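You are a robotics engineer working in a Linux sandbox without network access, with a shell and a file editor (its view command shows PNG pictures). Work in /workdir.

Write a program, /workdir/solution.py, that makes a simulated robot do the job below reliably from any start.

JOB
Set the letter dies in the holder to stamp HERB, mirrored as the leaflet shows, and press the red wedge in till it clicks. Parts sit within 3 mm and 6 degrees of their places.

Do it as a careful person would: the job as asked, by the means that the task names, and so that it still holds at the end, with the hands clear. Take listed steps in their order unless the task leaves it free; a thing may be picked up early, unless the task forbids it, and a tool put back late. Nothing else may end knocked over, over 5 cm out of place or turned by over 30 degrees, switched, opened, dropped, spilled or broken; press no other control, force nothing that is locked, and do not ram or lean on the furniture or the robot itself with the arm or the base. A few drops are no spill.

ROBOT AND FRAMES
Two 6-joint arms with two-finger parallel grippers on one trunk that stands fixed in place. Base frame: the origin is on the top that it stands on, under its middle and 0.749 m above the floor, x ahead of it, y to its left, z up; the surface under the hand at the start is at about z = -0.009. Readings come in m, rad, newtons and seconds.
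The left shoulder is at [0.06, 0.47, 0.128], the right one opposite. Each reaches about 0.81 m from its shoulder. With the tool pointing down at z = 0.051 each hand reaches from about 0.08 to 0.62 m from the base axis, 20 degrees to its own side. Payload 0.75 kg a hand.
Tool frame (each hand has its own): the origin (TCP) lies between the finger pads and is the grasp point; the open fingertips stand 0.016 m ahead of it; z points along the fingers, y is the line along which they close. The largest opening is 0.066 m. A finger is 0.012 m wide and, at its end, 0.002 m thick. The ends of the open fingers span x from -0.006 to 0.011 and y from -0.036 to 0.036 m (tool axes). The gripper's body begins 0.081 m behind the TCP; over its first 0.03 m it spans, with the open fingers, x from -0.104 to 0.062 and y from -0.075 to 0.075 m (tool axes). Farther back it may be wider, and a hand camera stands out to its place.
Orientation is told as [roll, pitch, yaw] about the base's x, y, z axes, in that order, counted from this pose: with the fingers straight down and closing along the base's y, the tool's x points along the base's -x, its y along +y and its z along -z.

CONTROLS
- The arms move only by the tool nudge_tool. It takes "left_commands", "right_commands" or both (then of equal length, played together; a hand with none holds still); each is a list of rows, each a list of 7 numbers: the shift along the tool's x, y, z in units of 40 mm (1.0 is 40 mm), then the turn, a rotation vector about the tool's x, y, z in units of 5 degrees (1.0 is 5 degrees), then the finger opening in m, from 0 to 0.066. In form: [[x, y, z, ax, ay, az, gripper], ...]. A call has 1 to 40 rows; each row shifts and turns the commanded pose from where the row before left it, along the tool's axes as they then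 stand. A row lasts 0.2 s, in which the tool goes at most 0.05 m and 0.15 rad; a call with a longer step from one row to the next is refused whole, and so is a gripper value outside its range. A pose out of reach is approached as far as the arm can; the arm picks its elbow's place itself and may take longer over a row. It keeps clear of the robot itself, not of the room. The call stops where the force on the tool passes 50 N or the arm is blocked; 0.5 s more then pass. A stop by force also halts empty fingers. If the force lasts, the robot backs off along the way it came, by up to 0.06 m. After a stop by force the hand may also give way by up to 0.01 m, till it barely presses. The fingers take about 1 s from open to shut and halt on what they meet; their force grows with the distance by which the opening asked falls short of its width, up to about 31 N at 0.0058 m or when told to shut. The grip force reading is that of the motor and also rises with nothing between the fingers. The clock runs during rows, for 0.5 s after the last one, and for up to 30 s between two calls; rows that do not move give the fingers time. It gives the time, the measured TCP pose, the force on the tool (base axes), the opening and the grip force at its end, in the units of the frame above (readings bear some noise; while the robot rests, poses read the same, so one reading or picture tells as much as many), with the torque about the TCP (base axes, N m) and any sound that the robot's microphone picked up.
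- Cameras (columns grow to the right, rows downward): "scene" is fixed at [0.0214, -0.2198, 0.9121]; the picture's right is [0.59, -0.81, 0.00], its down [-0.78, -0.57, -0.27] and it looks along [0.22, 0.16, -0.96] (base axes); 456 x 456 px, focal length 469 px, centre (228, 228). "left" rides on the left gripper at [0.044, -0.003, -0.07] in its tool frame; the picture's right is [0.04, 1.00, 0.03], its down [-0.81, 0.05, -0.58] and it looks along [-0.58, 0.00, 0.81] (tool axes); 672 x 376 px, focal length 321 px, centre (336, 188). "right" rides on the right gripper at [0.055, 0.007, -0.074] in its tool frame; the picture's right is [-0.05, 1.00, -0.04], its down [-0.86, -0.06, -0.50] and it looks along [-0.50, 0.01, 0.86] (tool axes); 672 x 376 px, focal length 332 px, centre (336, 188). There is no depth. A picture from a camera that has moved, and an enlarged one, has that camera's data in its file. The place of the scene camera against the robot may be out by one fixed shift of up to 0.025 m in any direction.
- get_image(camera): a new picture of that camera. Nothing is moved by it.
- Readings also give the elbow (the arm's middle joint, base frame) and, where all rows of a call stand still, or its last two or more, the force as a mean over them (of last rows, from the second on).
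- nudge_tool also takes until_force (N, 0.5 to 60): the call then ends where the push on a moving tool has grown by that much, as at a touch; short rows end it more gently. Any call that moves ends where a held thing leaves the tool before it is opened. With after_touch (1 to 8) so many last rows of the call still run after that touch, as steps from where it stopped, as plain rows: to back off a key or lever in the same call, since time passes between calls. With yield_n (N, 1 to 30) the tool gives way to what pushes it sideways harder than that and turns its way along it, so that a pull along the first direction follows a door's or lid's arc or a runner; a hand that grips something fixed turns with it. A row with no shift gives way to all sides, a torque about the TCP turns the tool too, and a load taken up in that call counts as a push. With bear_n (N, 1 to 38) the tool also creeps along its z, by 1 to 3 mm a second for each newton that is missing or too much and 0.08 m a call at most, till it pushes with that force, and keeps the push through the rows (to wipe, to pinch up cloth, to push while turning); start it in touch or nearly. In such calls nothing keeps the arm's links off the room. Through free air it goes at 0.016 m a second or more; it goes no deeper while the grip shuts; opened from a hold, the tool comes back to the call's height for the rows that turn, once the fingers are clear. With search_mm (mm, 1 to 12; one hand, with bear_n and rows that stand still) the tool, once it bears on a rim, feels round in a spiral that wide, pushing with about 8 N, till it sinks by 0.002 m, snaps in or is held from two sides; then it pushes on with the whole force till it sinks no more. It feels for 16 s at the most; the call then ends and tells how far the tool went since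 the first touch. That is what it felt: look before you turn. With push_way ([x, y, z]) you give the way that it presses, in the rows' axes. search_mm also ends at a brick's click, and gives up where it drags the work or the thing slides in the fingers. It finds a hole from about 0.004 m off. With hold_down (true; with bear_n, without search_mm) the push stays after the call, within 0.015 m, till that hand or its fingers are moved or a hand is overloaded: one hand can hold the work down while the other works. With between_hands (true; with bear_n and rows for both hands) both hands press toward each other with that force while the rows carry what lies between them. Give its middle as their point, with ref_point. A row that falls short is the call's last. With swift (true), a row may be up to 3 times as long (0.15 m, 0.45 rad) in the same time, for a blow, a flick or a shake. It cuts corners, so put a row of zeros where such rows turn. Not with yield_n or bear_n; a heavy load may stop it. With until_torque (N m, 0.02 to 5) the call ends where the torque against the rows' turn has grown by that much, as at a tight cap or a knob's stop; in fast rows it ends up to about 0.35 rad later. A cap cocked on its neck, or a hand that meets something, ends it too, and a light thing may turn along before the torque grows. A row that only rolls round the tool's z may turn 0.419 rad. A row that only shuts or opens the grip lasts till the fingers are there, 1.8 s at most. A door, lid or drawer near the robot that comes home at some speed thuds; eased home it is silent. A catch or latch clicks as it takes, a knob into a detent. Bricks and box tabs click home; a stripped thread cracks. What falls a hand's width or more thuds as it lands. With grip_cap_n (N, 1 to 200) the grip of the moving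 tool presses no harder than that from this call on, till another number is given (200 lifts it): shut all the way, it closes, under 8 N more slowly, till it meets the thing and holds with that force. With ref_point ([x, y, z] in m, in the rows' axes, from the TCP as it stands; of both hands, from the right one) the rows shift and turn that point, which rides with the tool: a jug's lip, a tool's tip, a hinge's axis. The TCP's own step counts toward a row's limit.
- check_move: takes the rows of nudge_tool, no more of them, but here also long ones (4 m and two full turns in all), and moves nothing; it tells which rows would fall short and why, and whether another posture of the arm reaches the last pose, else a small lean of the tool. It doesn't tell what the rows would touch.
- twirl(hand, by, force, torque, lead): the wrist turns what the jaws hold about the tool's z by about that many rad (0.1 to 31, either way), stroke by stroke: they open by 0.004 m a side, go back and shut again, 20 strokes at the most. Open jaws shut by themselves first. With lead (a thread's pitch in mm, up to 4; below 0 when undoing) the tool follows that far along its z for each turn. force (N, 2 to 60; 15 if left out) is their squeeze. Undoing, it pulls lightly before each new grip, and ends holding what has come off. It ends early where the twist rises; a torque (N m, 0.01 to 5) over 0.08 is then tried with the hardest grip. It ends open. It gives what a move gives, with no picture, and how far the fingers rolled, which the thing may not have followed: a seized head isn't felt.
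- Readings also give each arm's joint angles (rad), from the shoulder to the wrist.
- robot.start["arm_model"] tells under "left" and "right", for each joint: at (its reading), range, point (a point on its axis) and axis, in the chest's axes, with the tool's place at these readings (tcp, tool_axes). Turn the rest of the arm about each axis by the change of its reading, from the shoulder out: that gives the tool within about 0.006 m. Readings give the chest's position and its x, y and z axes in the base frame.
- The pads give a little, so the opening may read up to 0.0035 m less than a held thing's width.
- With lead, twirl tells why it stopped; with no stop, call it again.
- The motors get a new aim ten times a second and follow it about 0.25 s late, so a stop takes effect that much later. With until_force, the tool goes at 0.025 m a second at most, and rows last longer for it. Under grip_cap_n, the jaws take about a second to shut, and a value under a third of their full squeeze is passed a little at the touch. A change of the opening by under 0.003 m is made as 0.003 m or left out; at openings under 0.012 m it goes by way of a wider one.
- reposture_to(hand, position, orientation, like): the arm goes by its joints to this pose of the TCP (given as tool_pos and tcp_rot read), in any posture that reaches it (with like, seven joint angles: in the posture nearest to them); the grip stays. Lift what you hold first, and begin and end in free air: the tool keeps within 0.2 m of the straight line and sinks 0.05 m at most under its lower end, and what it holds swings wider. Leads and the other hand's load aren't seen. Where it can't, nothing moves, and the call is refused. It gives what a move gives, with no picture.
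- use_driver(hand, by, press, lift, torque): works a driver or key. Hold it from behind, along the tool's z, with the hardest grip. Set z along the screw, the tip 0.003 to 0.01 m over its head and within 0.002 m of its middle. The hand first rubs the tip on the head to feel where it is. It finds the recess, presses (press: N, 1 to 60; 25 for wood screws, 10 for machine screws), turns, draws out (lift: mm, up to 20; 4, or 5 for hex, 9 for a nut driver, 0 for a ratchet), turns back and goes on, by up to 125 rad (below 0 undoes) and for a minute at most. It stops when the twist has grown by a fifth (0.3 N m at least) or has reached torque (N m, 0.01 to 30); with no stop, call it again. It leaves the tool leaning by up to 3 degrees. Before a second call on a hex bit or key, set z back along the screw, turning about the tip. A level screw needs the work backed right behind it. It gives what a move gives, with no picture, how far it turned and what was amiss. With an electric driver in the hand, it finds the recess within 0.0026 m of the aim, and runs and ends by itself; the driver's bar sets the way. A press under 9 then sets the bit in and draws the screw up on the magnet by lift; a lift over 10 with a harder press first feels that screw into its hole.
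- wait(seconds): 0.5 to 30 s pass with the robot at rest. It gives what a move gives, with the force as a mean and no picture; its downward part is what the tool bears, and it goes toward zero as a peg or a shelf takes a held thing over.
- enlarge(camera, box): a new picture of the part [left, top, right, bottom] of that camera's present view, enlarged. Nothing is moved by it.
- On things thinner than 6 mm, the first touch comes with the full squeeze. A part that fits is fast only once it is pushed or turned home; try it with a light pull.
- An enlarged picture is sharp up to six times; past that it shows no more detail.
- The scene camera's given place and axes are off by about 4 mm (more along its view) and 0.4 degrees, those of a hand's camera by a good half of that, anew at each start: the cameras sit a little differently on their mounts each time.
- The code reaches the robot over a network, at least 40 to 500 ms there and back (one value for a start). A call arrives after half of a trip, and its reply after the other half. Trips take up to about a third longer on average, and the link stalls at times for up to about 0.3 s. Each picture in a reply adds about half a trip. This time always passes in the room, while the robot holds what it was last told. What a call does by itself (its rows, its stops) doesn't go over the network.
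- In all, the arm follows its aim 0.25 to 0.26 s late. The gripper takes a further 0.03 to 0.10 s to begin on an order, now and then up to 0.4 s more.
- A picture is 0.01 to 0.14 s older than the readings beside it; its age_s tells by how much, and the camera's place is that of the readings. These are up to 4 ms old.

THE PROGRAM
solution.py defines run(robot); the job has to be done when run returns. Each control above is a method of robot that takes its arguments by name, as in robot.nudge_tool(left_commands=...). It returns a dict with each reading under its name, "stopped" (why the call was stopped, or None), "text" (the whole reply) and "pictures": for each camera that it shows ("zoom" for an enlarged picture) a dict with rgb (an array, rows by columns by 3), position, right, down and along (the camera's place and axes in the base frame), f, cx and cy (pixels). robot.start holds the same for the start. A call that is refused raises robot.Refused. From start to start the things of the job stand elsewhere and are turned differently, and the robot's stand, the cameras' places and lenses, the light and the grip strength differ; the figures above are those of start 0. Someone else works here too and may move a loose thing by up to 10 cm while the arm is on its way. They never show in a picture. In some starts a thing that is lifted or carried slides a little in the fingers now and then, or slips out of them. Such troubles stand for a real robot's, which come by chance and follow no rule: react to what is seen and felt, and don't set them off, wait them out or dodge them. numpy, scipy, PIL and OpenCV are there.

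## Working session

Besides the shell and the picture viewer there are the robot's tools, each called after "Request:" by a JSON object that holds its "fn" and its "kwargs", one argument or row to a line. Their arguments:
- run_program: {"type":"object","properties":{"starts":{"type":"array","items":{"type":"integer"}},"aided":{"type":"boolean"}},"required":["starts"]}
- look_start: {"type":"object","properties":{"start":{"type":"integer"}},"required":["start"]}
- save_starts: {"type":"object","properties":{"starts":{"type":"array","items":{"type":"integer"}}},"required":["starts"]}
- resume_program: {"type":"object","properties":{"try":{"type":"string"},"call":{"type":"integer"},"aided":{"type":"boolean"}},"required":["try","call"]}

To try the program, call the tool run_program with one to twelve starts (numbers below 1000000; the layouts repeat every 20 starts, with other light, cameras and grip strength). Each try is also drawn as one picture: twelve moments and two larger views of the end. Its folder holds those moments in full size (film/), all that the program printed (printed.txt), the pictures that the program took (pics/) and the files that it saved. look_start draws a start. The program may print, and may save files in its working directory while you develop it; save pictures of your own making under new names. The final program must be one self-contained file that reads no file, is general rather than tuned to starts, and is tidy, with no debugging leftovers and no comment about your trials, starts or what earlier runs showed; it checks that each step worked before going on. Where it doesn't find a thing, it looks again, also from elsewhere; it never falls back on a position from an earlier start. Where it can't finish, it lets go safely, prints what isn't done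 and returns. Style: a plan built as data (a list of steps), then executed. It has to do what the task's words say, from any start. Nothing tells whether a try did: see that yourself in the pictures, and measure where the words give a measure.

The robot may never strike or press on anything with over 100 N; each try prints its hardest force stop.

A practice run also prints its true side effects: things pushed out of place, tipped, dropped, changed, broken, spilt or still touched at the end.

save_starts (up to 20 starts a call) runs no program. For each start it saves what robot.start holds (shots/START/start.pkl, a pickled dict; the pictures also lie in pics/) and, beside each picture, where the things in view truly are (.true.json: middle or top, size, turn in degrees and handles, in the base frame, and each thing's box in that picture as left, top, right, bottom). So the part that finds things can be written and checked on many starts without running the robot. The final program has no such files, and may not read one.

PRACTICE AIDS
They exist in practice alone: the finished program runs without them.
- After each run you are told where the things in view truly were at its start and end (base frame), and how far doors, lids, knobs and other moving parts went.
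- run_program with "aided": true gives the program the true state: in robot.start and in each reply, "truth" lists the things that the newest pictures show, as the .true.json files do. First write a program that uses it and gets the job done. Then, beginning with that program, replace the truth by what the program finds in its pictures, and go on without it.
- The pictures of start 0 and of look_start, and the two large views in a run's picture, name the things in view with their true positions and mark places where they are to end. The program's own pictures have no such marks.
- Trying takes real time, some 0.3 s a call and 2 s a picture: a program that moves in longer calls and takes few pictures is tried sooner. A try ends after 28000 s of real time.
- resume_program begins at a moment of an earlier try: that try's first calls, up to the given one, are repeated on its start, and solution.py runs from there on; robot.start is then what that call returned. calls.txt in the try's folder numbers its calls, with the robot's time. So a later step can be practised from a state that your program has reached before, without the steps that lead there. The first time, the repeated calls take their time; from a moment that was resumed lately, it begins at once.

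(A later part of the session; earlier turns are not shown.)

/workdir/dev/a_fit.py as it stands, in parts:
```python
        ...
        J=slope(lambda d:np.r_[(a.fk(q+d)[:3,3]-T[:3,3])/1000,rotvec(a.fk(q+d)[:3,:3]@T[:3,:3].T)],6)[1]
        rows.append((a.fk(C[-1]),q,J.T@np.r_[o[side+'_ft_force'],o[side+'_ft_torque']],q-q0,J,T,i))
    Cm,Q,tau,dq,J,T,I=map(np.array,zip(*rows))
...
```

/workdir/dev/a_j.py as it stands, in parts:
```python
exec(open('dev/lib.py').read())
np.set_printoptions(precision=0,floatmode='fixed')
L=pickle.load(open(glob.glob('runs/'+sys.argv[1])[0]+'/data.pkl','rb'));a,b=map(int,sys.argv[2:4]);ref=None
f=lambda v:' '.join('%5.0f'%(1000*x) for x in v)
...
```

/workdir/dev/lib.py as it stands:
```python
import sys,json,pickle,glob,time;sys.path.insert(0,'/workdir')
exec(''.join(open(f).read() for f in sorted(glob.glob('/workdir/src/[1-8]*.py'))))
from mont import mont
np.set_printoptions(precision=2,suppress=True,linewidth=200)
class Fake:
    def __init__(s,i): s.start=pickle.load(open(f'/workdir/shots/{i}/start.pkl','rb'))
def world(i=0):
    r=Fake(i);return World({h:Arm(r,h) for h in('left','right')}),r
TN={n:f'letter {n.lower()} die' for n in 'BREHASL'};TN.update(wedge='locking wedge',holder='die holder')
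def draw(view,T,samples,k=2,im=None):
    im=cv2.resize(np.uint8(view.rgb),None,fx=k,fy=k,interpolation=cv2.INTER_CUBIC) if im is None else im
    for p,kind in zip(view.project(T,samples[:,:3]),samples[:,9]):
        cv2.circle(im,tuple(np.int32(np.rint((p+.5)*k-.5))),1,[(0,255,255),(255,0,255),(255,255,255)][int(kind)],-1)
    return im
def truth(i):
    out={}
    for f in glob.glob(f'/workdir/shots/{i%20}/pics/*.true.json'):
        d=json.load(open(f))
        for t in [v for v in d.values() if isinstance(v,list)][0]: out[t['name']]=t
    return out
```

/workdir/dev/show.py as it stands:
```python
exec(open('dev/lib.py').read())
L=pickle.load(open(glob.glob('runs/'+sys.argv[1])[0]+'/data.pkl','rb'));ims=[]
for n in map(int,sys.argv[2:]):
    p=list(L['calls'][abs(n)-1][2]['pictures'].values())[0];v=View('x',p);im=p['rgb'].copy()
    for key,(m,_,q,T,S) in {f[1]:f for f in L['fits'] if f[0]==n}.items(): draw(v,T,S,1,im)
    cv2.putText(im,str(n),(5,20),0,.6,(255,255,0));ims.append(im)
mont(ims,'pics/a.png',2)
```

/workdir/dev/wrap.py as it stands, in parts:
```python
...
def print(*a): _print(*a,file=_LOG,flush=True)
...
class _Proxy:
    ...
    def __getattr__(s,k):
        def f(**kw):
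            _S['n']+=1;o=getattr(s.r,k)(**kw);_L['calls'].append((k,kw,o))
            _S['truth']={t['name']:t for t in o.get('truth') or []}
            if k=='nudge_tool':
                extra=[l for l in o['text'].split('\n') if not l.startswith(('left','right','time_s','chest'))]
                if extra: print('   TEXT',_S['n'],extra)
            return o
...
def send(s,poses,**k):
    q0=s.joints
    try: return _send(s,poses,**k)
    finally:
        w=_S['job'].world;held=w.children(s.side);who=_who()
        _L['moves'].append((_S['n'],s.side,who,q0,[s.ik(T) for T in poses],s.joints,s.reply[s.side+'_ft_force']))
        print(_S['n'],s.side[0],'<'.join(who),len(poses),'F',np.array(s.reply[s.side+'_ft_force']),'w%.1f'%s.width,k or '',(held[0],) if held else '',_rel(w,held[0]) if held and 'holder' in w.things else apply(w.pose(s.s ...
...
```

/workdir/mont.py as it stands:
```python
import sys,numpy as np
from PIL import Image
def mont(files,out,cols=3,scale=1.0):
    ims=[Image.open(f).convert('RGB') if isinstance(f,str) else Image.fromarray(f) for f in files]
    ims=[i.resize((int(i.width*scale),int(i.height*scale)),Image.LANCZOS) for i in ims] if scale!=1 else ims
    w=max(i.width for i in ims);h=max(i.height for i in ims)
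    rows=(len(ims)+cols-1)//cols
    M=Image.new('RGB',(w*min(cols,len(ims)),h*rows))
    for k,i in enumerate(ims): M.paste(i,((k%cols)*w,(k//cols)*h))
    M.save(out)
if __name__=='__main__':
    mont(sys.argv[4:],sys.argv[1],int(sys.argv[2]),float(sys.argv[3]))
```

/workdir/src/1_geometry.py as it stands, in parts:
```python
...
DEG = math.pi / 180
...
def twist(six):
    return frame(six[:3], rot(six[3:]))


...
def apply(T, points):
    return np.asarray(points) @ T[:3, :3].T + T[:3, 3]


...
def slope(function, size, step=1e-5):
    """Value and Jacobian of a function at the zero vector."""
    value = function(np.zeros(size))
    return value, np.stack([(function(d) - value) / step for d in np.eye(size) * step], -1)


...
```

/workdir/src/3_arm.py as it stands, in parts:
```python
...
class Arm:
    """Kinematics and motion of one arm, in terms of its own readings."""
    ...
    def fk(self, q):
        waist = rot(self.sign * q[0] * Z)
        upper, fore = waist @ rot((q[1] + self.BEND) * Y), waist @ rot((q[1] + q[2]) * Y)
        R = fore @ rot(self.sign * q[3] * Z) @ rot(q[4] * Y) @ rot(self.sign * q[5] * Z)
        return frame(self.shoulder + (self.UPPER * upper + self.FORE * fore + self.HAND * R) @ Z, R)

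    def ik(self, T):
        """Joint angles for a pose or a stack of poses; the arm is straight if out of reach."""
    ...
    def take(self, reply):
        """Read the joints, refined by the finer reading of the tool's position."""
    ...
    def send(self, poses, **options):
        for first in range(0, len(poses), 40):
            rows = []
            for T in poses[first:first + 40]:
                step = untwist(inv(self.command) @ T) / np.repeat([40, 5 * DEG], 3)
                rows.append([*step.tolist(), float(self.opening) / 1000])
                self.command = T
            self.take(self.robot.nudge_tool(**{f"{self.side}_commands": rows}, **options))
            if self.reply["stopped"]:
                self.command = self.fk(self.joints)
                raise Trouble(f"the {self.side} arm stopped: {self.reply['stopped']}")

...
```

```bash
cd /workdir && sed -n '/>> insert \[.wedge/,/^231/p' runs/013_start5/log.txt | grep -v "fit . [BRH]" | cut -c1-170 | head -70; grep "fit . E" runs/013_start5/log.txt | cut -c1-150 | head -24; python dev/show.py 013_start5 194 196 199 230
```

```text
>> insert ['wedge']
>> pick ['wedge']
>> orient_wedge []
142 r travel<view_from 21 F [-0.8  0.1  1.9] w65.9   [ 351.3 -189.6   49.8] 
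   144 fit r wedge 0.91 [ 0.1  0.7  2.2 -1.8  0.3  0.0] 
145 r travel<view_from 12 F [1.1 1.3 4.6] w65.9   [ 344.3 -171.7   50.5] 
   147 fit r wedge 0.95 [ 0.5  0.7 -0.2  0.7  0.1 -0.2] 
  = choose_grasp right y[0.0 1.0 0.0] z[-1.0  0.0 -0.0]
148 r travel<pick 30 F [2.4 1.1 3.2] w33.9   [ 386.5 -158.8   47.9] 
   150 fit r wedge 0.97 [ 0.8 -1.2 -0.3  0.0 -0.3  0.1] 
151 r settle<pick 7 F [-0.3  0.2  2.9] w33.9   [ 386.0 -159.7   20.8] 
   152 fit r wedge 0.94 [-0.0  0.0 -0.2 -0.2 -0.3 -0.0] 
153 r settle<pick 5 F [0.6 1.3 3.3] w33.9   [ 387.0 -158.9    4.4] 
154 r grip<pick 4 F [1.5 1.3 3.1] w19.9   [ 386.9 -159.2    3.6] 
155 r pick<insert 10 F [ 0.1 -0.5 -6.1] w19.9  ('wedge',) [201.7  57.2  16.8  -1.4  89.9   0.9]  TRUE mid[213.7  59.2   3.8] -125.0 90
   156 fit r wedge 0.91 [-1.2 -0.6 -0.2 -0.2 -0.7 -0.1] rel[201.5  57.8  15.6  -1.3  90.6   0.6] TRUE mid[213.7  59.2   3.8] -125.0 90
  = choose_target table [128.7  71.0   3.6] up[1.0 0.0 0.0]
>> set_down []
157 r travel<set_down 19 F [-0.6 -2.8  1.3] w19.9  ('wedge',) [-97.3 -96.6  26.4  -6.5  90.0   5.8]  TRUE mid[-85.4 -95.2  12.8] -170.0 89
   158 fit r holder 0.93 [ 0.4 -1.3  0.2 -0.3 -0.1  0.2] 
   158 fit r A 0.48 [-1.2 -0.9  0.6 -0.1  0.2  0.1] 
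   158 fit r S 0.78 [ 0.8  1.2  0.2  0.1 -0.1  0.4] 
   158 fit r wedge 0.95 [-0.8  0.3 -0.3  0.1  6.1  0.1] rel[-98.6 -95.5  25.4  -5.6  84.1   6.2] TRUE mid[-85.4 -95.2  12.8] -170.0 89
159 r settle<set_down 9 F [ 0.5 15.1 -1.2] w19.9  ('wedge',) [-97.7 -96.2  -2.0  -6.1  90.2   5.8]  TRUE mid[-84.5 -95.6 -15.2] 9.0 95
160 r set_down<insert 6 F [-1.1 -4.6  4.5] w19.9  ('wedge',) [-97.7 -95.4  -6.7  -6.2  90.0   6.1]  TRUE mid[-84.1 -94.7 -20.2] 8.0 95
161 r let_go<set_down 3 F [-0.1  0.9 -0.3] w19.9  ('wedge',) [-97.4 -95.6  -6.7  -6.2  89.9   6.0]  TRUE mid[-84.1 -94.7 -20.2] 10.0 95
162 r grip<let_go 4 F [-0.4  0.3 -1.2] w32.8  ('wedge',) [-97.6 -95.8  -6.7  -6.3  90.0   5.9]  TRUE mid[-84.1 -94.7 -21.2] -172.0 90
163 r set_down<insert 9 F [ 0.3  1.5 -4.8] w32.8   [136.6  55.6  38.8] 
>> pick ['wedge']
  = choose_grasp right y[0.0 1.0 0.0] z[-0.7  0.0 -0.7]
164 r travel<pick 16 F [1.8 1.6 3.8] w32.8   [154.3  29.4  36.0] 
   166 fit r wedge 0.97 [ 0.9  1.6  0.4  0.3  0.2 -0.2] 
167 r settle<pick 8 F [-2.2 -7.6  3.4] w32.8   [142.9  43.9  17.3] 
   168 fit r wedge 0.95 [-0.2 -0.0 -1.0  0.3  0.1  0.0] 
169 r settle<pick 6 F [-2.9 -8.5  2.3] w32.8   [136.3  56.8   5.1] 
170 r grip<pick 4 F [-2.4 -8.9  2.5] w19.9   [137.1  57.7   6.0] 
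171 r pick<insert 9 F [-0.6 -0.1 -5.6] w19.9  ('wedge',) [-99.2 -95.8  17.8  -6.6  89.7   6.6]  TRUE mid[-85.5 -93.0   5.8] -104.0 90
   172 fit r wedge 0.83 [ 0.4 -1.3  0.4  0.1  0.7 -0.1] rel[-99.1 -94.5  18.3  -6.7  89.0   6.6] TRUE mid[-85.5 -93.0   5.8] -104.0 90
  = choose_target table [165.0 -45.0  -3.3] up[0.0 0.0 1.0]
>> set_down []
173 r travel<set_down 38 F [0.7 1.8 3.6] w19.9  ('wedge',) [  20.3 -106.7   19.7   -0.3   -0.0    7.8]  TRUE mid[  20.6 -106.5   20.8] 8.0 1
   174 fit r holder 0.94 [ 0.4 -1.9 -0.0 -0.2  0.0  0.2] 
   174 fit r wedge 0.73 [-0.2  0.2 -0.1 -0.1  0.0  0.3] rel[  19.0 -105.1   19.8   -0.2    0.1    7.9] TRUE mid[  20.6 -106.5   20.8] 8.0 1
175 r settle<set_down 8 F [0.4 1.2 3.4] w19.9  ('wedge',) [  20.7 -105.6  -10.7   -0.3    0.0    7.5]  TRUE mid[  22.4 -107.3   -9.2] 8.0 1
176 r set_down<insert 4 F [0.2 1.8 4.1] w19.9  ('wedge',) [  21.7 -106.4  -16.8    0.2    0.0    7.8]  TRUE mid[  23.3 -107.7  -15.2] 8.0 1
177 r let_go<set_down 3 F [1.5 2.0 0.9] w19.9  ('wedge',) [  20.8 -105.4  -15.7    0.6    0.4    7.8]  TRUE mid[  22.4 -107.3  -15.2] 8.0 1
178 r grip<let_go 4 F [1.6 2.1 0.6] w32.8  ('wedge',) [  20.8 -105.2  -16.0    0.6    0.4    7.8]  TRUE mid[  22.4 -107.3  -16.2] 8.0 0
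179 r set_down<insert 8 F [ 2.9  7.6 -4.6] w32.8   [177.8 -64.9  38.9] 
>> pick ['wedge']
  = choose_grasp left y[0.0 1.0 0.0] z[ 0.0  0.0 -1.0]
180 r travel<park 22 F [ 1.2  1.5 -2.5] w32.8   [ 274.7 -470.0  203.7] 
181 l travel<pick 25 F [-0.9  2.2  1.7] w33.9   [164.5 -46.3  58.8] 
   183 fit l wedge 0.95 [ 0.1 -0.5  0.7  0.2 -0.3  0.0] 
184 l settle<pick 7 F [ 0.0 -2.0  2.5] w33.9   [164.9 -47.4  33.7] 
   185 fit l wedge 0.93 [ 0.1  0.2 -0.5  0.2 -0.0 -0.4] 
186 l settle<pick 6 F [ 1.0 -1.6  3.2] w33.9   [165.4 -46.9  15.3] 
187 l grip<pick 4 F [-0.4  7.6  4.6] w19.9   [165.4 -46.0  14.3] 
188 l pick<insert 9 F [ 0.6  0.4 -5.6] w19.9  ('wedge',) [  21.3 -106.9    5.2    0.2    0.4    7.2]  TRUE mid[  21.5 -106.9    5.8] 8.0 1
   189 fit l wedge 0.80 [ 1.0  0.4 -0.4 -0.2 -1.2  0.2] rel[  22.3 -106.3    4.8    0.1   -0.8    7.4] TRUE mid[  21.5 -106.9    5.8] 8.0 1
  = choose_target seat [254.6  16.1  12.9] up[-0.0  0.0  1.0]
>> set_in ['wedge']
190 l travel<set_in 10 F [ 0.0 -2.6  2.4] w19.9  ('wedge',) [ 5.0  0.0 42.6  8.4 -0.1  0.0]  TRUE mid[ 4.2 -1.8 43.8] 0.0 9
   191 fit l holder 0.91 [ 1.4  0.2 -0.1  0.2 -0.0 -0.3] 
   191 fit l wedge 0.86 [ 0.0  0.2 -0.5 -0.1  0.4  0.2] rel[ 3.7  0.6 42.3  8.2  0.4  0.6] TRUE mid[ 4.2 -1.8 43.8] 0.0 9
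192 l settle<set_in 4 F [0.4 0.0 3.0] w19.9  ('wedge',) [ 4.1  3.1 36.4  8.6  0.1 -0.1]  TRUE mid[ 4.0  0.4 36.8] 0.0 9
193 l settle<set_in 6 F [-1.5  2.9  1.3] w19.9  ('wedge',) [ 3.7  2.4 17.3  8.4  0.0  0.2]  TRUE mid[ 3.7 -0.5 17.8] 0.0 9
   194 fit l holder 0.89 [ 0.9  0.3  0.3  0.1 -0.0 -0.1] 
   194 fit l wedge 0.56 [-1.2 -0.5 -0.1 -0.3  0.3  0.1] rel[ 1.7  1.8 16.8  8.0  0.4  0.4] TRUE mid[ 3.7 -0.5 17.8] 0.0 9
   194 fit l E 0.88 [-1.4 -0.2 -0.2 -0.5  0.2  0.3] rel[-1.6 -0.3 -0.3 -0.6  0.2  0.1] TRUE mid[-0.6 -0.4 -0.1] 0.0 0
195 l settle<set_in 5 F [  5.0 -14.4  -1.8] w19.9  ('wedge',) [ 0.7  1.6 17.6  8.6  0.0 -0.3]  TRUE mid[ 2.3 -1.0 18.8] 0.0 10
   13 fit s E 0.88 [ 0.0  0.8  0.3  0.3 -0.5  4.0] 
   15 fit r E 0.81 [ 0.7 -0.0 -0.4  0.3  0.1  0.0] 
   25 fit l E 0.72 [ 0.3 -0.2 -0.4 -0.1 -0.2 -0.0] 
   27 fit l E 0.70 [-0.1  0.0  0.2 -0.1  0.1 -0.6] 
   89 fit r E 0.95 [-0.9 -0.6 -0.7  0.0  0.7  0.4] 
   91 fit r E 0.93 [ 0.0  0.1  0.1 -0.0 -0.0  0.0] 
   95 fit r E 0.89 [-0.0 -1.0  0.2  0.1  0.3 -0.2] rel[155.1 -59.3   8.8  -0.8   0.3 120.3] TRUE mid[156.7 -59.6   7.9] 120.0 0
   97 fit r E 0.76 [-0.0 -0.2 -0.5 -0.1 -0.4 -0.0] rel[ 5.9  3.3 42.4  6.0 -0.4  0.0] TRUE mid[ 5.5  1.3 43.9] 0.0 7
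   100 fit r E 0.87 [ 0.1 -0.1  0.3 -0.2  0.0  0.1] rel[ 5.1  2.1 18.5  5.5  0.2  0.1] TRUE mid[ 5.1  0.4 18.9] 0.0 7
   110 fit r E 0.88 [-0.1  0.1 -0.1 -0.1 -0.3  0.0] rel[-0.1 -0.6  0.1 -0.8  0.2  0.3] TRUE mid[-0.6 -0.4  0.9] 0.0 1
   114 fit r E 0.90 [-0.6 -0.1 -0.2 -0.1 -0.4  0.7] rel[-0.5 -0.1 -0.2 -0.1 -0.3  0.7] TRUE mid[-0.6 -0.4 -0.1] 0.0 0
   114 fit r E 0.90 [ 0.1  0.0 -0.1 -0.0 -0.2  0.1] rel[-0.3 -0.1 -0.3 -0.1 -0.5  0.8] TRUE mid[-0.6 -0.4 -0.1] 0.0 0
   128 fit r E 0.88 [-0.3 -0.3  0.4  0.1  0.0 -0.2] rel[-0.8 -0.4  0.1 -0.0 -0.5  0.5] TRUE mid[-0.6 -0.4 -0.1] 0.0 0
   137 fit r E 0.94 [-0.1 -0.0 -0.2 -0.1 -0.2 -0.5] rel[-0.8 -0.3 -0.1 -0.1 -0.7  0.1] TRUE mid[-0.6 -0.4 -0.1] 0.0 0
   141 fit r E 0.91 [-0.2  0.1  0.2 -0.0  0.8 -0.1] rel[-1.0 -0.2  0.0 -0.2  0.0 -0.1] TRUE mid[-0.6 -0.4 -0.1] 0.0 0
   194 fit l E 0.88 [-1.4 -0.2 -0.2 -0.5  0.2  0.3] rel[-1.6 -0.3 -0.3 -0.6  0.2  0.1] TRUE mid[-0.6 -0.4 -0.1] 0.0 0
   203 fit l E 0.92 [-0.5  0.3 -0.3  0.3  0.9 -0.1] rel[-1.9 -0.0 -0.5 -0.4  1.0  0.1] TRUE mid[-0.6 -0.4 -0.1] 0.0 0
   206 fit l E 0.93 [-0.5  0.2 -0.2  0.2  0.7  0.1] rel[-2.2  0.2 -0.6 -0.1  1.7  0.2] TRUE mid[-0.6 -0.4 -0.1] 0.0 0
   215 fit l E 0.95 [-0.0  0.8 -0.3  1.6  0.9  0.3] rel[-2.4  0.9 -0.7  1.3  2.6  0.6] TRUE mid[-0.6 -0.4 -0.1] 0.0 0
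   218 fit l E 0.96 [-0.5  0.3 -0.2  0.6  1.1 -0.0] rel[-2.9  1.2 -0.9  1.9  3.6  0.6] TRUE mid[-0.6 -0.4 -0.1] 0.0 0
   227 fit l E 0.96 [-0.4  0.2 -0.1  0.5  1.2  0.1] rel[-3.4  1.4 -0.9  2.3  4.6  0.7] TRUE mid[-0.6 -0.4 -0.1] 0.0 0
   230 fit l E 0.96 [-1.3  0.1 -0.2  0.1  1.5  0.1] rel[-4.4  1.5 -1.0  2.5  6.0  0.8] TRUE mid[-0.6 -0.4 -0.1] 0.0 0
   252 fit l E 0.93 [ 2.0 -1.2  0.4 -1.5 -4.6 -0.1] rel[-2.5  0.7 -1.0  1.4  1.9  0.6] TRUE mid[-0.6 -0.4 -0.1] 0.0 0
   254 fit l E 0.94 [ 0.4 -0.4  0.5 -0.6 -1.4  0.2] rel[-2.3  0.5 -0.8  0.8  0.7  0.8] TRUE mid[-0.6 -0.4 -0.1] 0.0 0Traceback (most recent call last):
  File "/workdir/dev/show.py", line 4, in <module>
    p=list(L['calls'][abs(n)-1][2]['pictures'].values())[0];v=View('x',p);im=p['rgb'].copy()
      ~~~~~~~~~~~~~~~~~~~~~~~~~~~~~~~~~~~~~~~~~~~~~~~~~~^^^
IndexError: list index out of range
```

View /workdir/runs/013_start2/film.png

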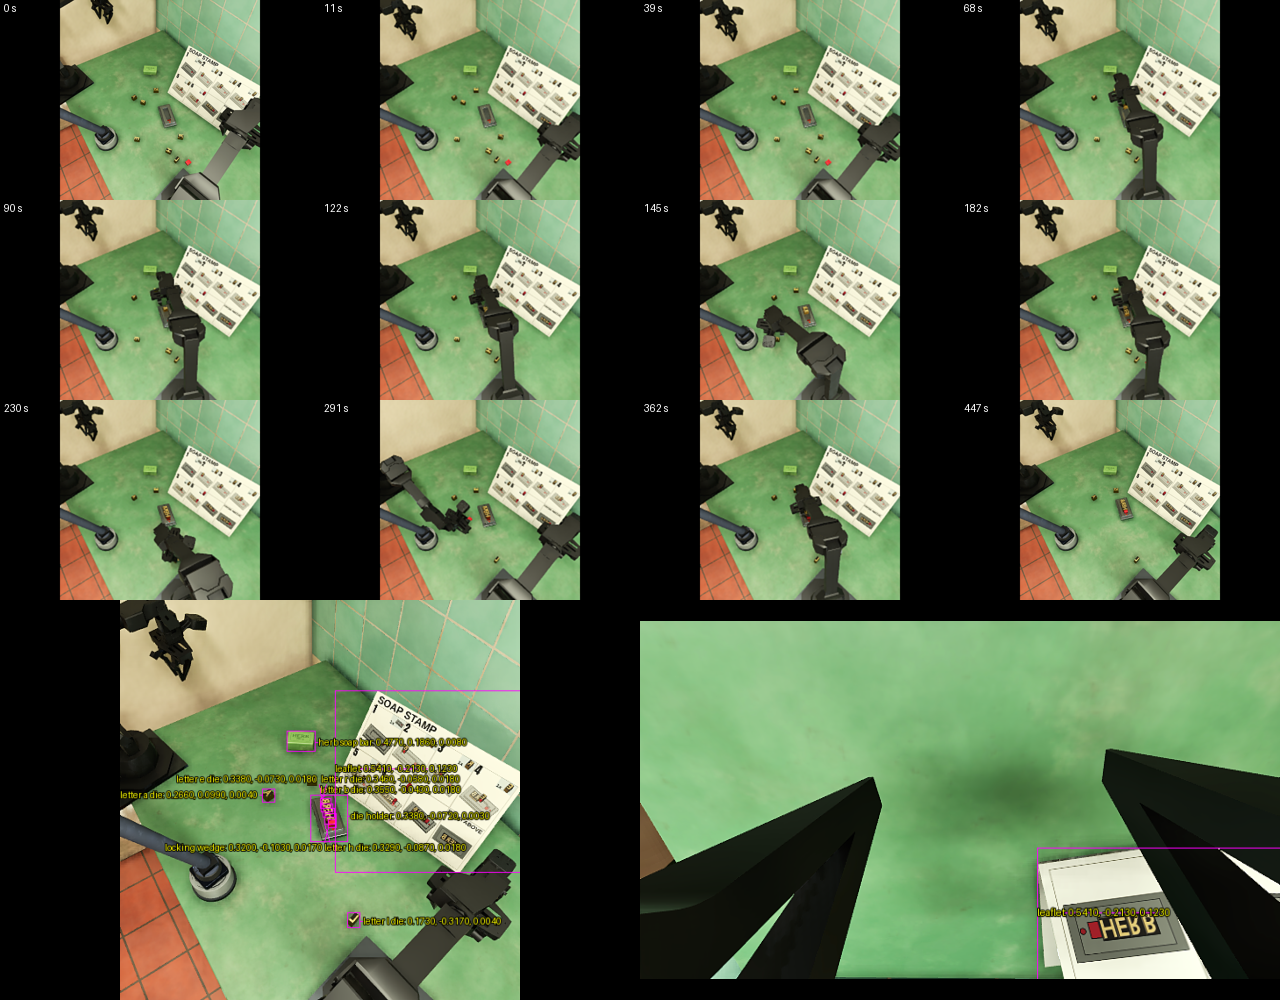

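```bash
cd /workdir && cat > dev/a_tau.py <<'EOF'
exec(open('dev/lib.py').read())
np.set_printoptions(precision=2,floatmode='fixed')
f=lambda v,k=1000,w=5,p=0:' '.join('%*.*f'%(w,p,k*x) for x in v)
d=sys.argv[1];side=sys.argv[2];lo,hi=map(int,sys.argv[3:5])
L=pickle.load(open('runs/'+d+'/data.pkl','rb'))
class R: start=L['start']
a=Arm(R,side);c=a.command;rows=[]
for n,(k,kw,o) in enumerate(L['calls'],1):
    if k!='nudge_tool' or side+'_commands' not in kw: continue
    if len(kw)>1: break
    q0=a.joints
    for r in kw[side+'_commands']: c=c@twist(np.array(r[:6])*np.repeat([40,5*DEG],3))
    a.take(o);q=a.joints;T=a.fk(q)
    J=slope(lambda d:apply(a.fk(q+d),-199.7*Z)/1000,6)[1]
    tau=-J.T@o[side+'_ft_force']
    lever=slope(lambda d: apply(a.fk(q + d), -100 * Z), 6)[1][2]
    rows.append((a.ik(c)-q,tau,lever))
    if lo<=n<=hi: print(n,'dq',f(q-q0),'| c-q-sag',f(a.ik(c)-q-a.SAG*lever),'| tau',f(tau[:3],1,5,2),o[side+'_ft_torque'])
e,t,l=map(np.array,zip(*rows))
for j in range(3):
    A=np.c_[t[:,j],l[:,j]/1000+(j==0)];x=np.linalg.lstsq(A,e[:,j]*1000,rcond=None)[0];print(j,x,np.std(e[:,j]*1000-A@x))
EOF
python dev/a_tau.py 013_start5 left 228 272;python dev/a_tau.py 013_start5 right 0 0;python dev/a_tau.py 013_start2 right 0 0;python dev/a_tau.py 013_start2 left 0 0
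```

```text
228 dq    -3    28   -56    17    37   -23 | c-q-sag    -8    18   -13     8     0    -7 | tau -0.37  1.07 -1.50 [-0.11, -0.09, 0.02]
229 dq     0    12    40     0   -51     9 | c-q-sag    -2    20     3     0    -1     1 | tau -0.10  1.51  1.12 [0.11, 0.11, -0.04]
231 dq    -0   -16    29    -8   -19     8 | c-q-sag    -2    -5     1     4    -3    -2 | tau  0.38 -2.04  1.00 [0.07, 0.08, -0.02]
232 dq     0     0     0     0    -0     0 | c-q-sag    -3     8    -7     9     4    -9 | tau -0.21 -1.00  0.52 [0.03, -0.07, 0.01]
233 dq    -0    16    -2     2    -5     2 | c-q-sag    -2    25    -5     5    -1    -3 | tau -0.22  2.07  0.66 [0.13, -0.05, 0.04]
234 dq    -1   -16    30     0   -32    -2 | c-q-sag    -2    -3     5     5     1     2 | tau  0.53 -1.46  1.49 [0.08, 0.04, -0.06]
235 dq    -4    -1     0    10    -0    -3 | c-q-sag     2    26    -7    18     4    -7 | tau  0.44  3.58  1.69 [0.14, -0.25, 0.06]
236 dq    -3     2    -5     9     4    -2 | c-q-sag     1    33    -2    18    -7   -10 | tau  0.55  5.51  1.34 [-0.03, -0.27, 0.08]
237 dq     7     4    -4   -16     5    11 | c-q-sag    14    34    -3     9     1     4 | tau  1.05  5.06  1.27 [-0.1, -0.07, -0.09]
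238 dq     0   -25   -43     3    67   -11 | c-q-sag    -3    -6   -15     4    -1    -7 | tau -0.18 -2.54 -1.87 [-0.1, -0.08, 0.08]
239 dq    -0     0    -1     0     1     0 | c-q-sag    -3    -6   -14     4    -2    -7 | tau -0.20 -1.95 -1.52 [-0.1, -0.09, 0.06]
240 dq -1244 -1043   801   173   199   -98 | c-q-sag     3     8    -3    -1    -4     4 | tau -0.29 -1.23 -1.05 [0.04, -0.08, 0.06]
242 dq   946  1097  -850    -7  -221  -108 | c-q-sag     5    22     2     0     0    -0 | tau  0.23  1.40  1.18 [0.09, 0.05, 0.01]
244 dq    -0    34    38     7   -65     0 | c-q-sag    -2    25    -5     2     5    -0 | tau -0.33  1.65  1.06 [0.1, -0.01, 0.05]
245 dq    -0    12    -1    -0    -3     0 | c-q-sag    -2    25   -10    -1    -2     1 | tau  0.02  1.56  0.14 [0.04, 0.08, 0.06]
246 dq     0    -0     1     0     3     0 | c-q-sag    -3    10   -11     2    -0    -3 | tau -0.13 -1.31 -0.54 [0.04, -0.07, 0.05]
247 dq    -1     0    -0    -1    -2     0 | c-q-sag    -2    10   -11     3     2    -3 | tau  0.10 -1.05  0.07 [0.03, 0.07, 0.0]
248 dq     1   -33   -58    -0    89     0 | c-q-sag    -3    -5   -21     3     9    -6 | tau -0.32 -2.39 -1.39 [-0.08, -0.12, 0.04]
249 dq  -947 -1110   866     1   203   105 | c-q-sag     2     8    -5     3    -2     5 | tau -0.02 -0.94 -1.05 [0.03, -0.12, 0.02]
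250 dq  1187   983  -714   -45  -133    35 | c-q-sag     5    19    -9    -2    -0     3 | tau  0.10  0.83 -0.41 [0.06, 0.11, -0.07]
253 dq    -7   -45   143    16  -190    -9 | c-q-sag    -6    -6     5     5    -5    -7 | tau -0.41 -2.34  0.90 [0.08, -0.03, 0.13]
255 dq    -3     9    65     8   -91    -5 | c-q-sag    -8    18     1     7    -1    -6 | tau -0.44  1.07  1.09 [0.13, 0.01, -0.08]
256 dq    -0    -7     0     2    -2     3 | c-q-sag    -3    -6    -8     2    -1    -1 | tau -0.08 -1.86 -0.25 [0.08, 0.06, -0.08]
257 dq    -1    -2    -0    -0    -1     0 | c-q-sag    -2    -4    -8     2    -0    -1 | tau -0.17 -0.26 -0.33 [-0.13, -0.02, 0.04]
258 dq     0   -31   -34     2    63     0 | c-q-sag    -3    -7   -20     3     6    -8 | tau -0.15 -3.32 -2.03 [-0.09, -0.01, 0.05]
260 dq   -52    -5   -55   113    59   -97 | c-q-sag    -0    21    -4     6     2    -7 | tau  0.00  0.47  0.50 [0.13, 0.05, -0.04]
262 dq     0     3    21     6   -21   -13 | c-q-sag    -3    20    -3     4     3    -2 | tau -0.56  0.86  0.90 [0.12, -0.01, 0.04]
263 dq    -0     6     7     5   -37     0 | c-q-sag    -3    34    18     1   -11     1 | tau -0.06  6.82  5.13 [0.37, -0.15, -0.01]
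264 dq    -0    -3     5    -0   -10     0 | c-q-sag    -3    44    18    -2    -5    -5 | tau -0.23  8.58  5.84 [0.33, -0.1, 0.04]
265 dq     0    -1     2     0    -2     0 | c-q-sag    -3    50    23    -3    -5    -5 | tau -0.12  9.84  6.36 [0.21, -0.09, 0.06]
266 dq     0     4    -7    -2     9     0 | c-q-sag    -3    60    10    -3     2    -5 | tau  0.25 10.21  4.84 [-0.03, -0.16, 0.01]
267 dq    -0    -2     6     2    -9     0 | c-q-sag    -3    59    30    -6    -3     0 | tau -0.33 12.92  7.63 [0.08, -0.31, 0.07]
268 dq     0     0    -0    -2    -0     0 | c-q-sag    -3    61    36    -5    -3    -5 | tau -0.83 13.37  9.24 [0.34, -0.15, 0.1]
269 dq     1    -2     5    -2    -5     0 | c-q-sag    -4    63    38    -4     1    -0 | tau  0.01 13.45  9.89 [0.28, -0.24, -0.03]
270 dq     0     0    -2    -1     5     0 | c-q-sag    -3    69    19    -6    11     3 | tau -0.53 12.47  6.25 [-0.05, -0.29, 0.03]
271 dq     0     3    -4    -4     7     2 | c-q-sag    -3    67    22    -3    11     3 | tau -0.50 11.68  6.50 [-0.16, -0.28, 0.01]
272 dq    -0     0    -0    -0     2     0 | c-q-sag    -3    67    22    -3     9     3 | tau -0.44 12.70  6.95 [-0.05, -0.25, 0.02]
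0 [ 5.14 -0.98] 2.7280885582449206
1 [ 4.44 25.95] 5.745508110063367
2 [ 4.40 48.03] 5.8712054345552644
0 [6.13 0.10] 3.251731506221224
1 [ 6.10 38.10] 3.8228991896882363
2 [ 5.48 43.66] 5.010927699142742
0 [8.80 1.47] 3.207980029629786
1 [ 4.52 44.18] 4.3599252094258665
2 [ 4.28 31.11] 3.985951165207334
0 [2.25 0.41] 3.726755105110191
1 [ 6.11 38.73] 2.9563190298674242
2 [ 6.44 16.94] 3.392865960446107
```

```bash
cd /workdir && python dev/show.py 013_start5 189 191 194 -194 206 230; python - <<'EOF'
import pickle
L=pickle.load(open('/workdir/runs/013_start2/data.pkl','rb'))
o=L['calls'][245][2];print({k:v for k,v in o.items() if k not in('truth','text','pictures')})
EOF
grep -A9 "fit . holder" runs/013_start2/log.txt | grep feel | cut -c1-150
```

```text
{'stopped': None, 'time_s': 426.3, 'left_tool_pos': [0.2806, 0.4625, 0.2192], 'left_tcp_rot': [-0.037, -0.024, -0.031], 'left_ft_force': [-0.3, -0.3, -2.7], 'left_mean force': [0.06, -0.08, -2.82], 'left_ft_torque': [-0.05, -0.08, -0.07], 'left_grip_width': 0.0312, 'left_grip_force': 0.0, 'left_joint angles': [0.0, -0.473, 0.0, 2.056, 0.038, 1.538, -0.031], 'left_elbow': [-0.0239, 0.4702, 0.422], 'right_tool_pos': [0.3062, -0.1235, 0.043], 'right_tcp_rot': [-0.019, -0.026, 1.017], 'right_ft_force': [1.4, 2.7, 12.6], 'right_mean force': [0.96, 1.62, 9.67], 'right_ft_torque': [-0.11, 0.15, -0.04], 'right_grip_width': 0.0033, 'right_grip_force': 0.1, 'right_joint angles': [0.962, 0.347, 0.0, 1.735, -0.019, 1.033, -0.047], 'right_elbow': [0.151, -0.3401, 0.3899], "right joints allow a turn about the tool's z of": [2.967, -2.967], 'chest position': [0.0001, 0.0, 0.1281], 'chest axes': [[1.0, 0.0, 0.0001], [0.0, 1.0, -0.0001], [-0.0001, 0.0001, 1.0]], 'heard': 'snap'}
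41 r feel<set_in 3 F [ 0.0  0.4 -0.8] w26.1  ('B',) [ 2.6  1.7 16.5  5.7  0.5 -0.4]  TRUE mid[ 2.5 -0.0 17.2] 0.0 7
42 r feel<set_in 5 F [-5.5 -7.8  4.9] w26.1  ('B',) [ 2.2  2.3 10.1  5.8  0.1 -0.3]  TRUE mid[ 2.0  0.9 11.2] 0.0 7
43 r feel<set_in 3 F [-5.7 -7.8  6.0] w26.1  ('B',) [ 2.1  2.3  9.9  5.8  0.1 -0.3]  TRUE mid[ 2.0  0.9 11.2] 0.0 7
44 r feel<set_in 4 F [-1.1 -4.4  1.1] w26.1  ('B',) [ 1.9  0.0  6.2  6.2 -0.2 -0.5]  TRUE mid[ 2.1 -1.4  7.2] 0.0 7
45 r feel<set_in 3 F [-4.6 -9.2  3.2] w26.1  ('B',) [ 1.7 -0.1  3.4  5.8 -0.4 -0.5]  TRUE mid[ 2.1 -1.4  4.2] 0.0 7
46 r feel<set_in 7 F [-5.2 -7.2  2.2] w26.1  ('B',) [ 1.7 -0.6  0.3  0.1 -0.2 -0.4]  TRUE mid[ 2.5 -0.0  1.2] 0.0 1
47 r feel<set_in 4 F [-2.4 -3.0  2.0] w26.1  ('B',) [-0.4 -0.4  0.5  0.1  0.3 -0.4]  TRUE mid[ 0.3 -0.1  1.2] 0.0 2
68 r feel<set_in 3 F [ 3.8  6.6 -3.9] w26.1  ('R',) [ 3.8  2.0 15.2  5.7  0.4 -0.1]  TRUE mid[ 4.5  0.7 16.2] 0.0 6
69 r feel<set_in 5 F [-2.6 -2.3  6.2] w26.1  ('R',) [ 2.8  2.5 10.5  5.7  0.4 -0.1]  TRUE mid[ 3.6  0.2 11.2] 0.0 7
70 r feel<set_in 3 F [-4.3 -7.0  4.4] w26.1  ('R',) [ 2.8  2.5 10.5  5.7  0.4 -0.1]  TRUE mid[ 3.6  0.2 11.2] 0.0 7
71 r feel<set_in 4 F [-1.4 -4.2  2.3] w26.1  ('R',) [ 2.2 -0.0  8.2  5.9  0.4 -0.2]  TRUE mid[ 2.4 -1.7  9.2] 0.0 7
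72 r feel<set_in 4 F [-2.7 -5.5  1.9] w26.1  ('R',) [ 1.1  0.3  3.5  5.5  0.4 -0.4]  TRUE mid[ 1.9 -0.8  4.2] 0.0 6
73 r feel<set_in 6 F [-2.8 -3.1 -0.1] w26.1  ('R',) [ 1.3 -0.2  1.2  0.1  0.6 -0.2]  TRUE mid[1.4 0.1 1.2] 0.0 2
95 r feel<set_in 3 F [ 0.4  0.7 -0.7] w26.1  ('E',) [ 1.1  2.5 15.6  6.1  0.6  0.0]  TRUE mid[ 1.7  0.6 16.2] 0.0 7
96 r feel<set_in 4 F [-0.4 -3.4  3.8] w26.1  ('E',) [-0.4  2.7 10.2  6.1  0.6  0.0]  TRUE mid[ 0.3  1.0 11.2] 0.0 7
97 r feel<set_in 3 F [-2.1 -4.9  4.0] w26.1  ('E',) [-0.9  2.2 10.0  6.1  0.7  0.0]  TRUE mid[-0.6  0.5 11.2] 0.0 7
98 r feel<set_in 3 F [-1.3 -3.8  1.9] w26.1  ('E',) [ 0.0  0.3  7.0  5.2  0.3 -0.1]  TRUE mid[ 0.4 -1.2  7.2] 0.0 6
99 r feel<set_in 4 F [ 0.1 -5.2  2.0] w26.1  ('E',) [ 0.6  0.8  3.6  6.2 -0.1 -0.1]  TRUE mid[ 0.4 -1.2  4.2] 0.0 7
123 r feel<set_in 3 F [-2.0 -2.5 -2.0] w26.4  ('H',) [-0.2 -2.2 15.9 -5.7  0.2  0.1]  TRUE mid[-0.7 -1.2 16.2] -180.0 6
124 r feel<set_in 4 F [-3.0 -5.2  8.8] w26.4  ('H',) [-0.7 -3.0 10.3 -6.1 -0.0  0.3]  TRUE mid[-1.1 -2.5 11.2] -180.0 6
125 r feel<set_in 3 F [-4.8 -6.8  6.2] w26.4  ('H',) [-2.4 -3.2 10.6 -6.2  0.4  0.2]  TRUE mid[-1.1 -2.5 11.2] -180.0 6
191 r feel<set_in 3 F [-0.3 -3.7 -0.9] w18.0  ('wedge',) [-1.1  2.9 16.3  8.8  0.4  0.0]  TRUE mid[-1.5  1.1 16.9] -1.0 9
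192 r feel<set_in 4 F [-4.6 -8.5  7.4] w18.0  ('wedge',) [-0.5  3.1 10.7  8.8 -0.2  0.1]  TRUE mid[-0.6  1.6 10.9] -1.0 10
193 r feel<set_in 3 F [ -6.2 -10.0   7.7] w18.0  ('wedge',) [-0.5  3.1 10.7  8.8 -0.2 -0.0]  TRUE mid[-0.6  1.6 10.9] -1.0 10
203 r feel<set_in 3 F [1.4 0.3 0.6] w18.3  ('wedge',) [-1.4  2.0 16.0  8.8  0.1  0.3]  TRUE mid[-2.3  0.6 15.9] 0.0 9
204 r feel<set_in 4 F [-4.0 -6.5  5.4] w18.3  ('wedge',) [-2.8  2.4 10.4  9.1 -0.0  0.4]  TRUE mid[-1.5  1.1 10.9] 0.0 10
205 r feel<set_in 3 F [-3.7 -4.9  5.8] w18.3  ('wedge',) [-2.6  2.5 10.5  9.1 -0.1  0.2]  TRUE mid[-1.5  1.1 10.9] 0.0 10
215 r feel<set_in 3 F [0.7 0.9 0.9] w18.3  ('wedge',) [-1.5  2.0 15.9  8.8  0.4  0.0]  TRUE mid[-1.8 -0.2 15.9] 0.0 9
216 r feel<set_in 4 F [-3.8 -6.3  8.2] w18.3  ('wedge',) [-1.8  2.6 10.7  9.0  0.1 -0.2]  TRUE mid[-1.0  0.3 10.9] -1.0 10
217 r feel<set_in 3 F [-3.6 -5.4  8.9] w18.3  ('wedge',) [-2.0  2.5 10.5  9.2  0.1 -0.1]  TRUE mid[-1.0  0.3 10.9] -1.0 10
227 r feel<set_in 3 F [-0.9 -1.9 -1.7] w18.3  ('wedge',) [-1.2  2.2 15.1  8.5  0.2  0.1]  TRUE mid[-1.9 -0.2 14.9] 0.0 9
228 r feel<set_in 4 F [-4.9 -6.9  6.9] w18.3  ('wedge',) [-0.8  2.0 10.5  8.5 -0.3 -0.1]  TRUE mid[-1.0  0.3 10.9] -1.0 9
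229 r feel<set_in 3 F [-6.2 -9.7  7.7] w18.3  ('wedge',) [-1.2  2.0 10.3  8.5 -0.3 -0.1]  TRUE mid[-1.0  0.3 10.9] -1.0 9
```

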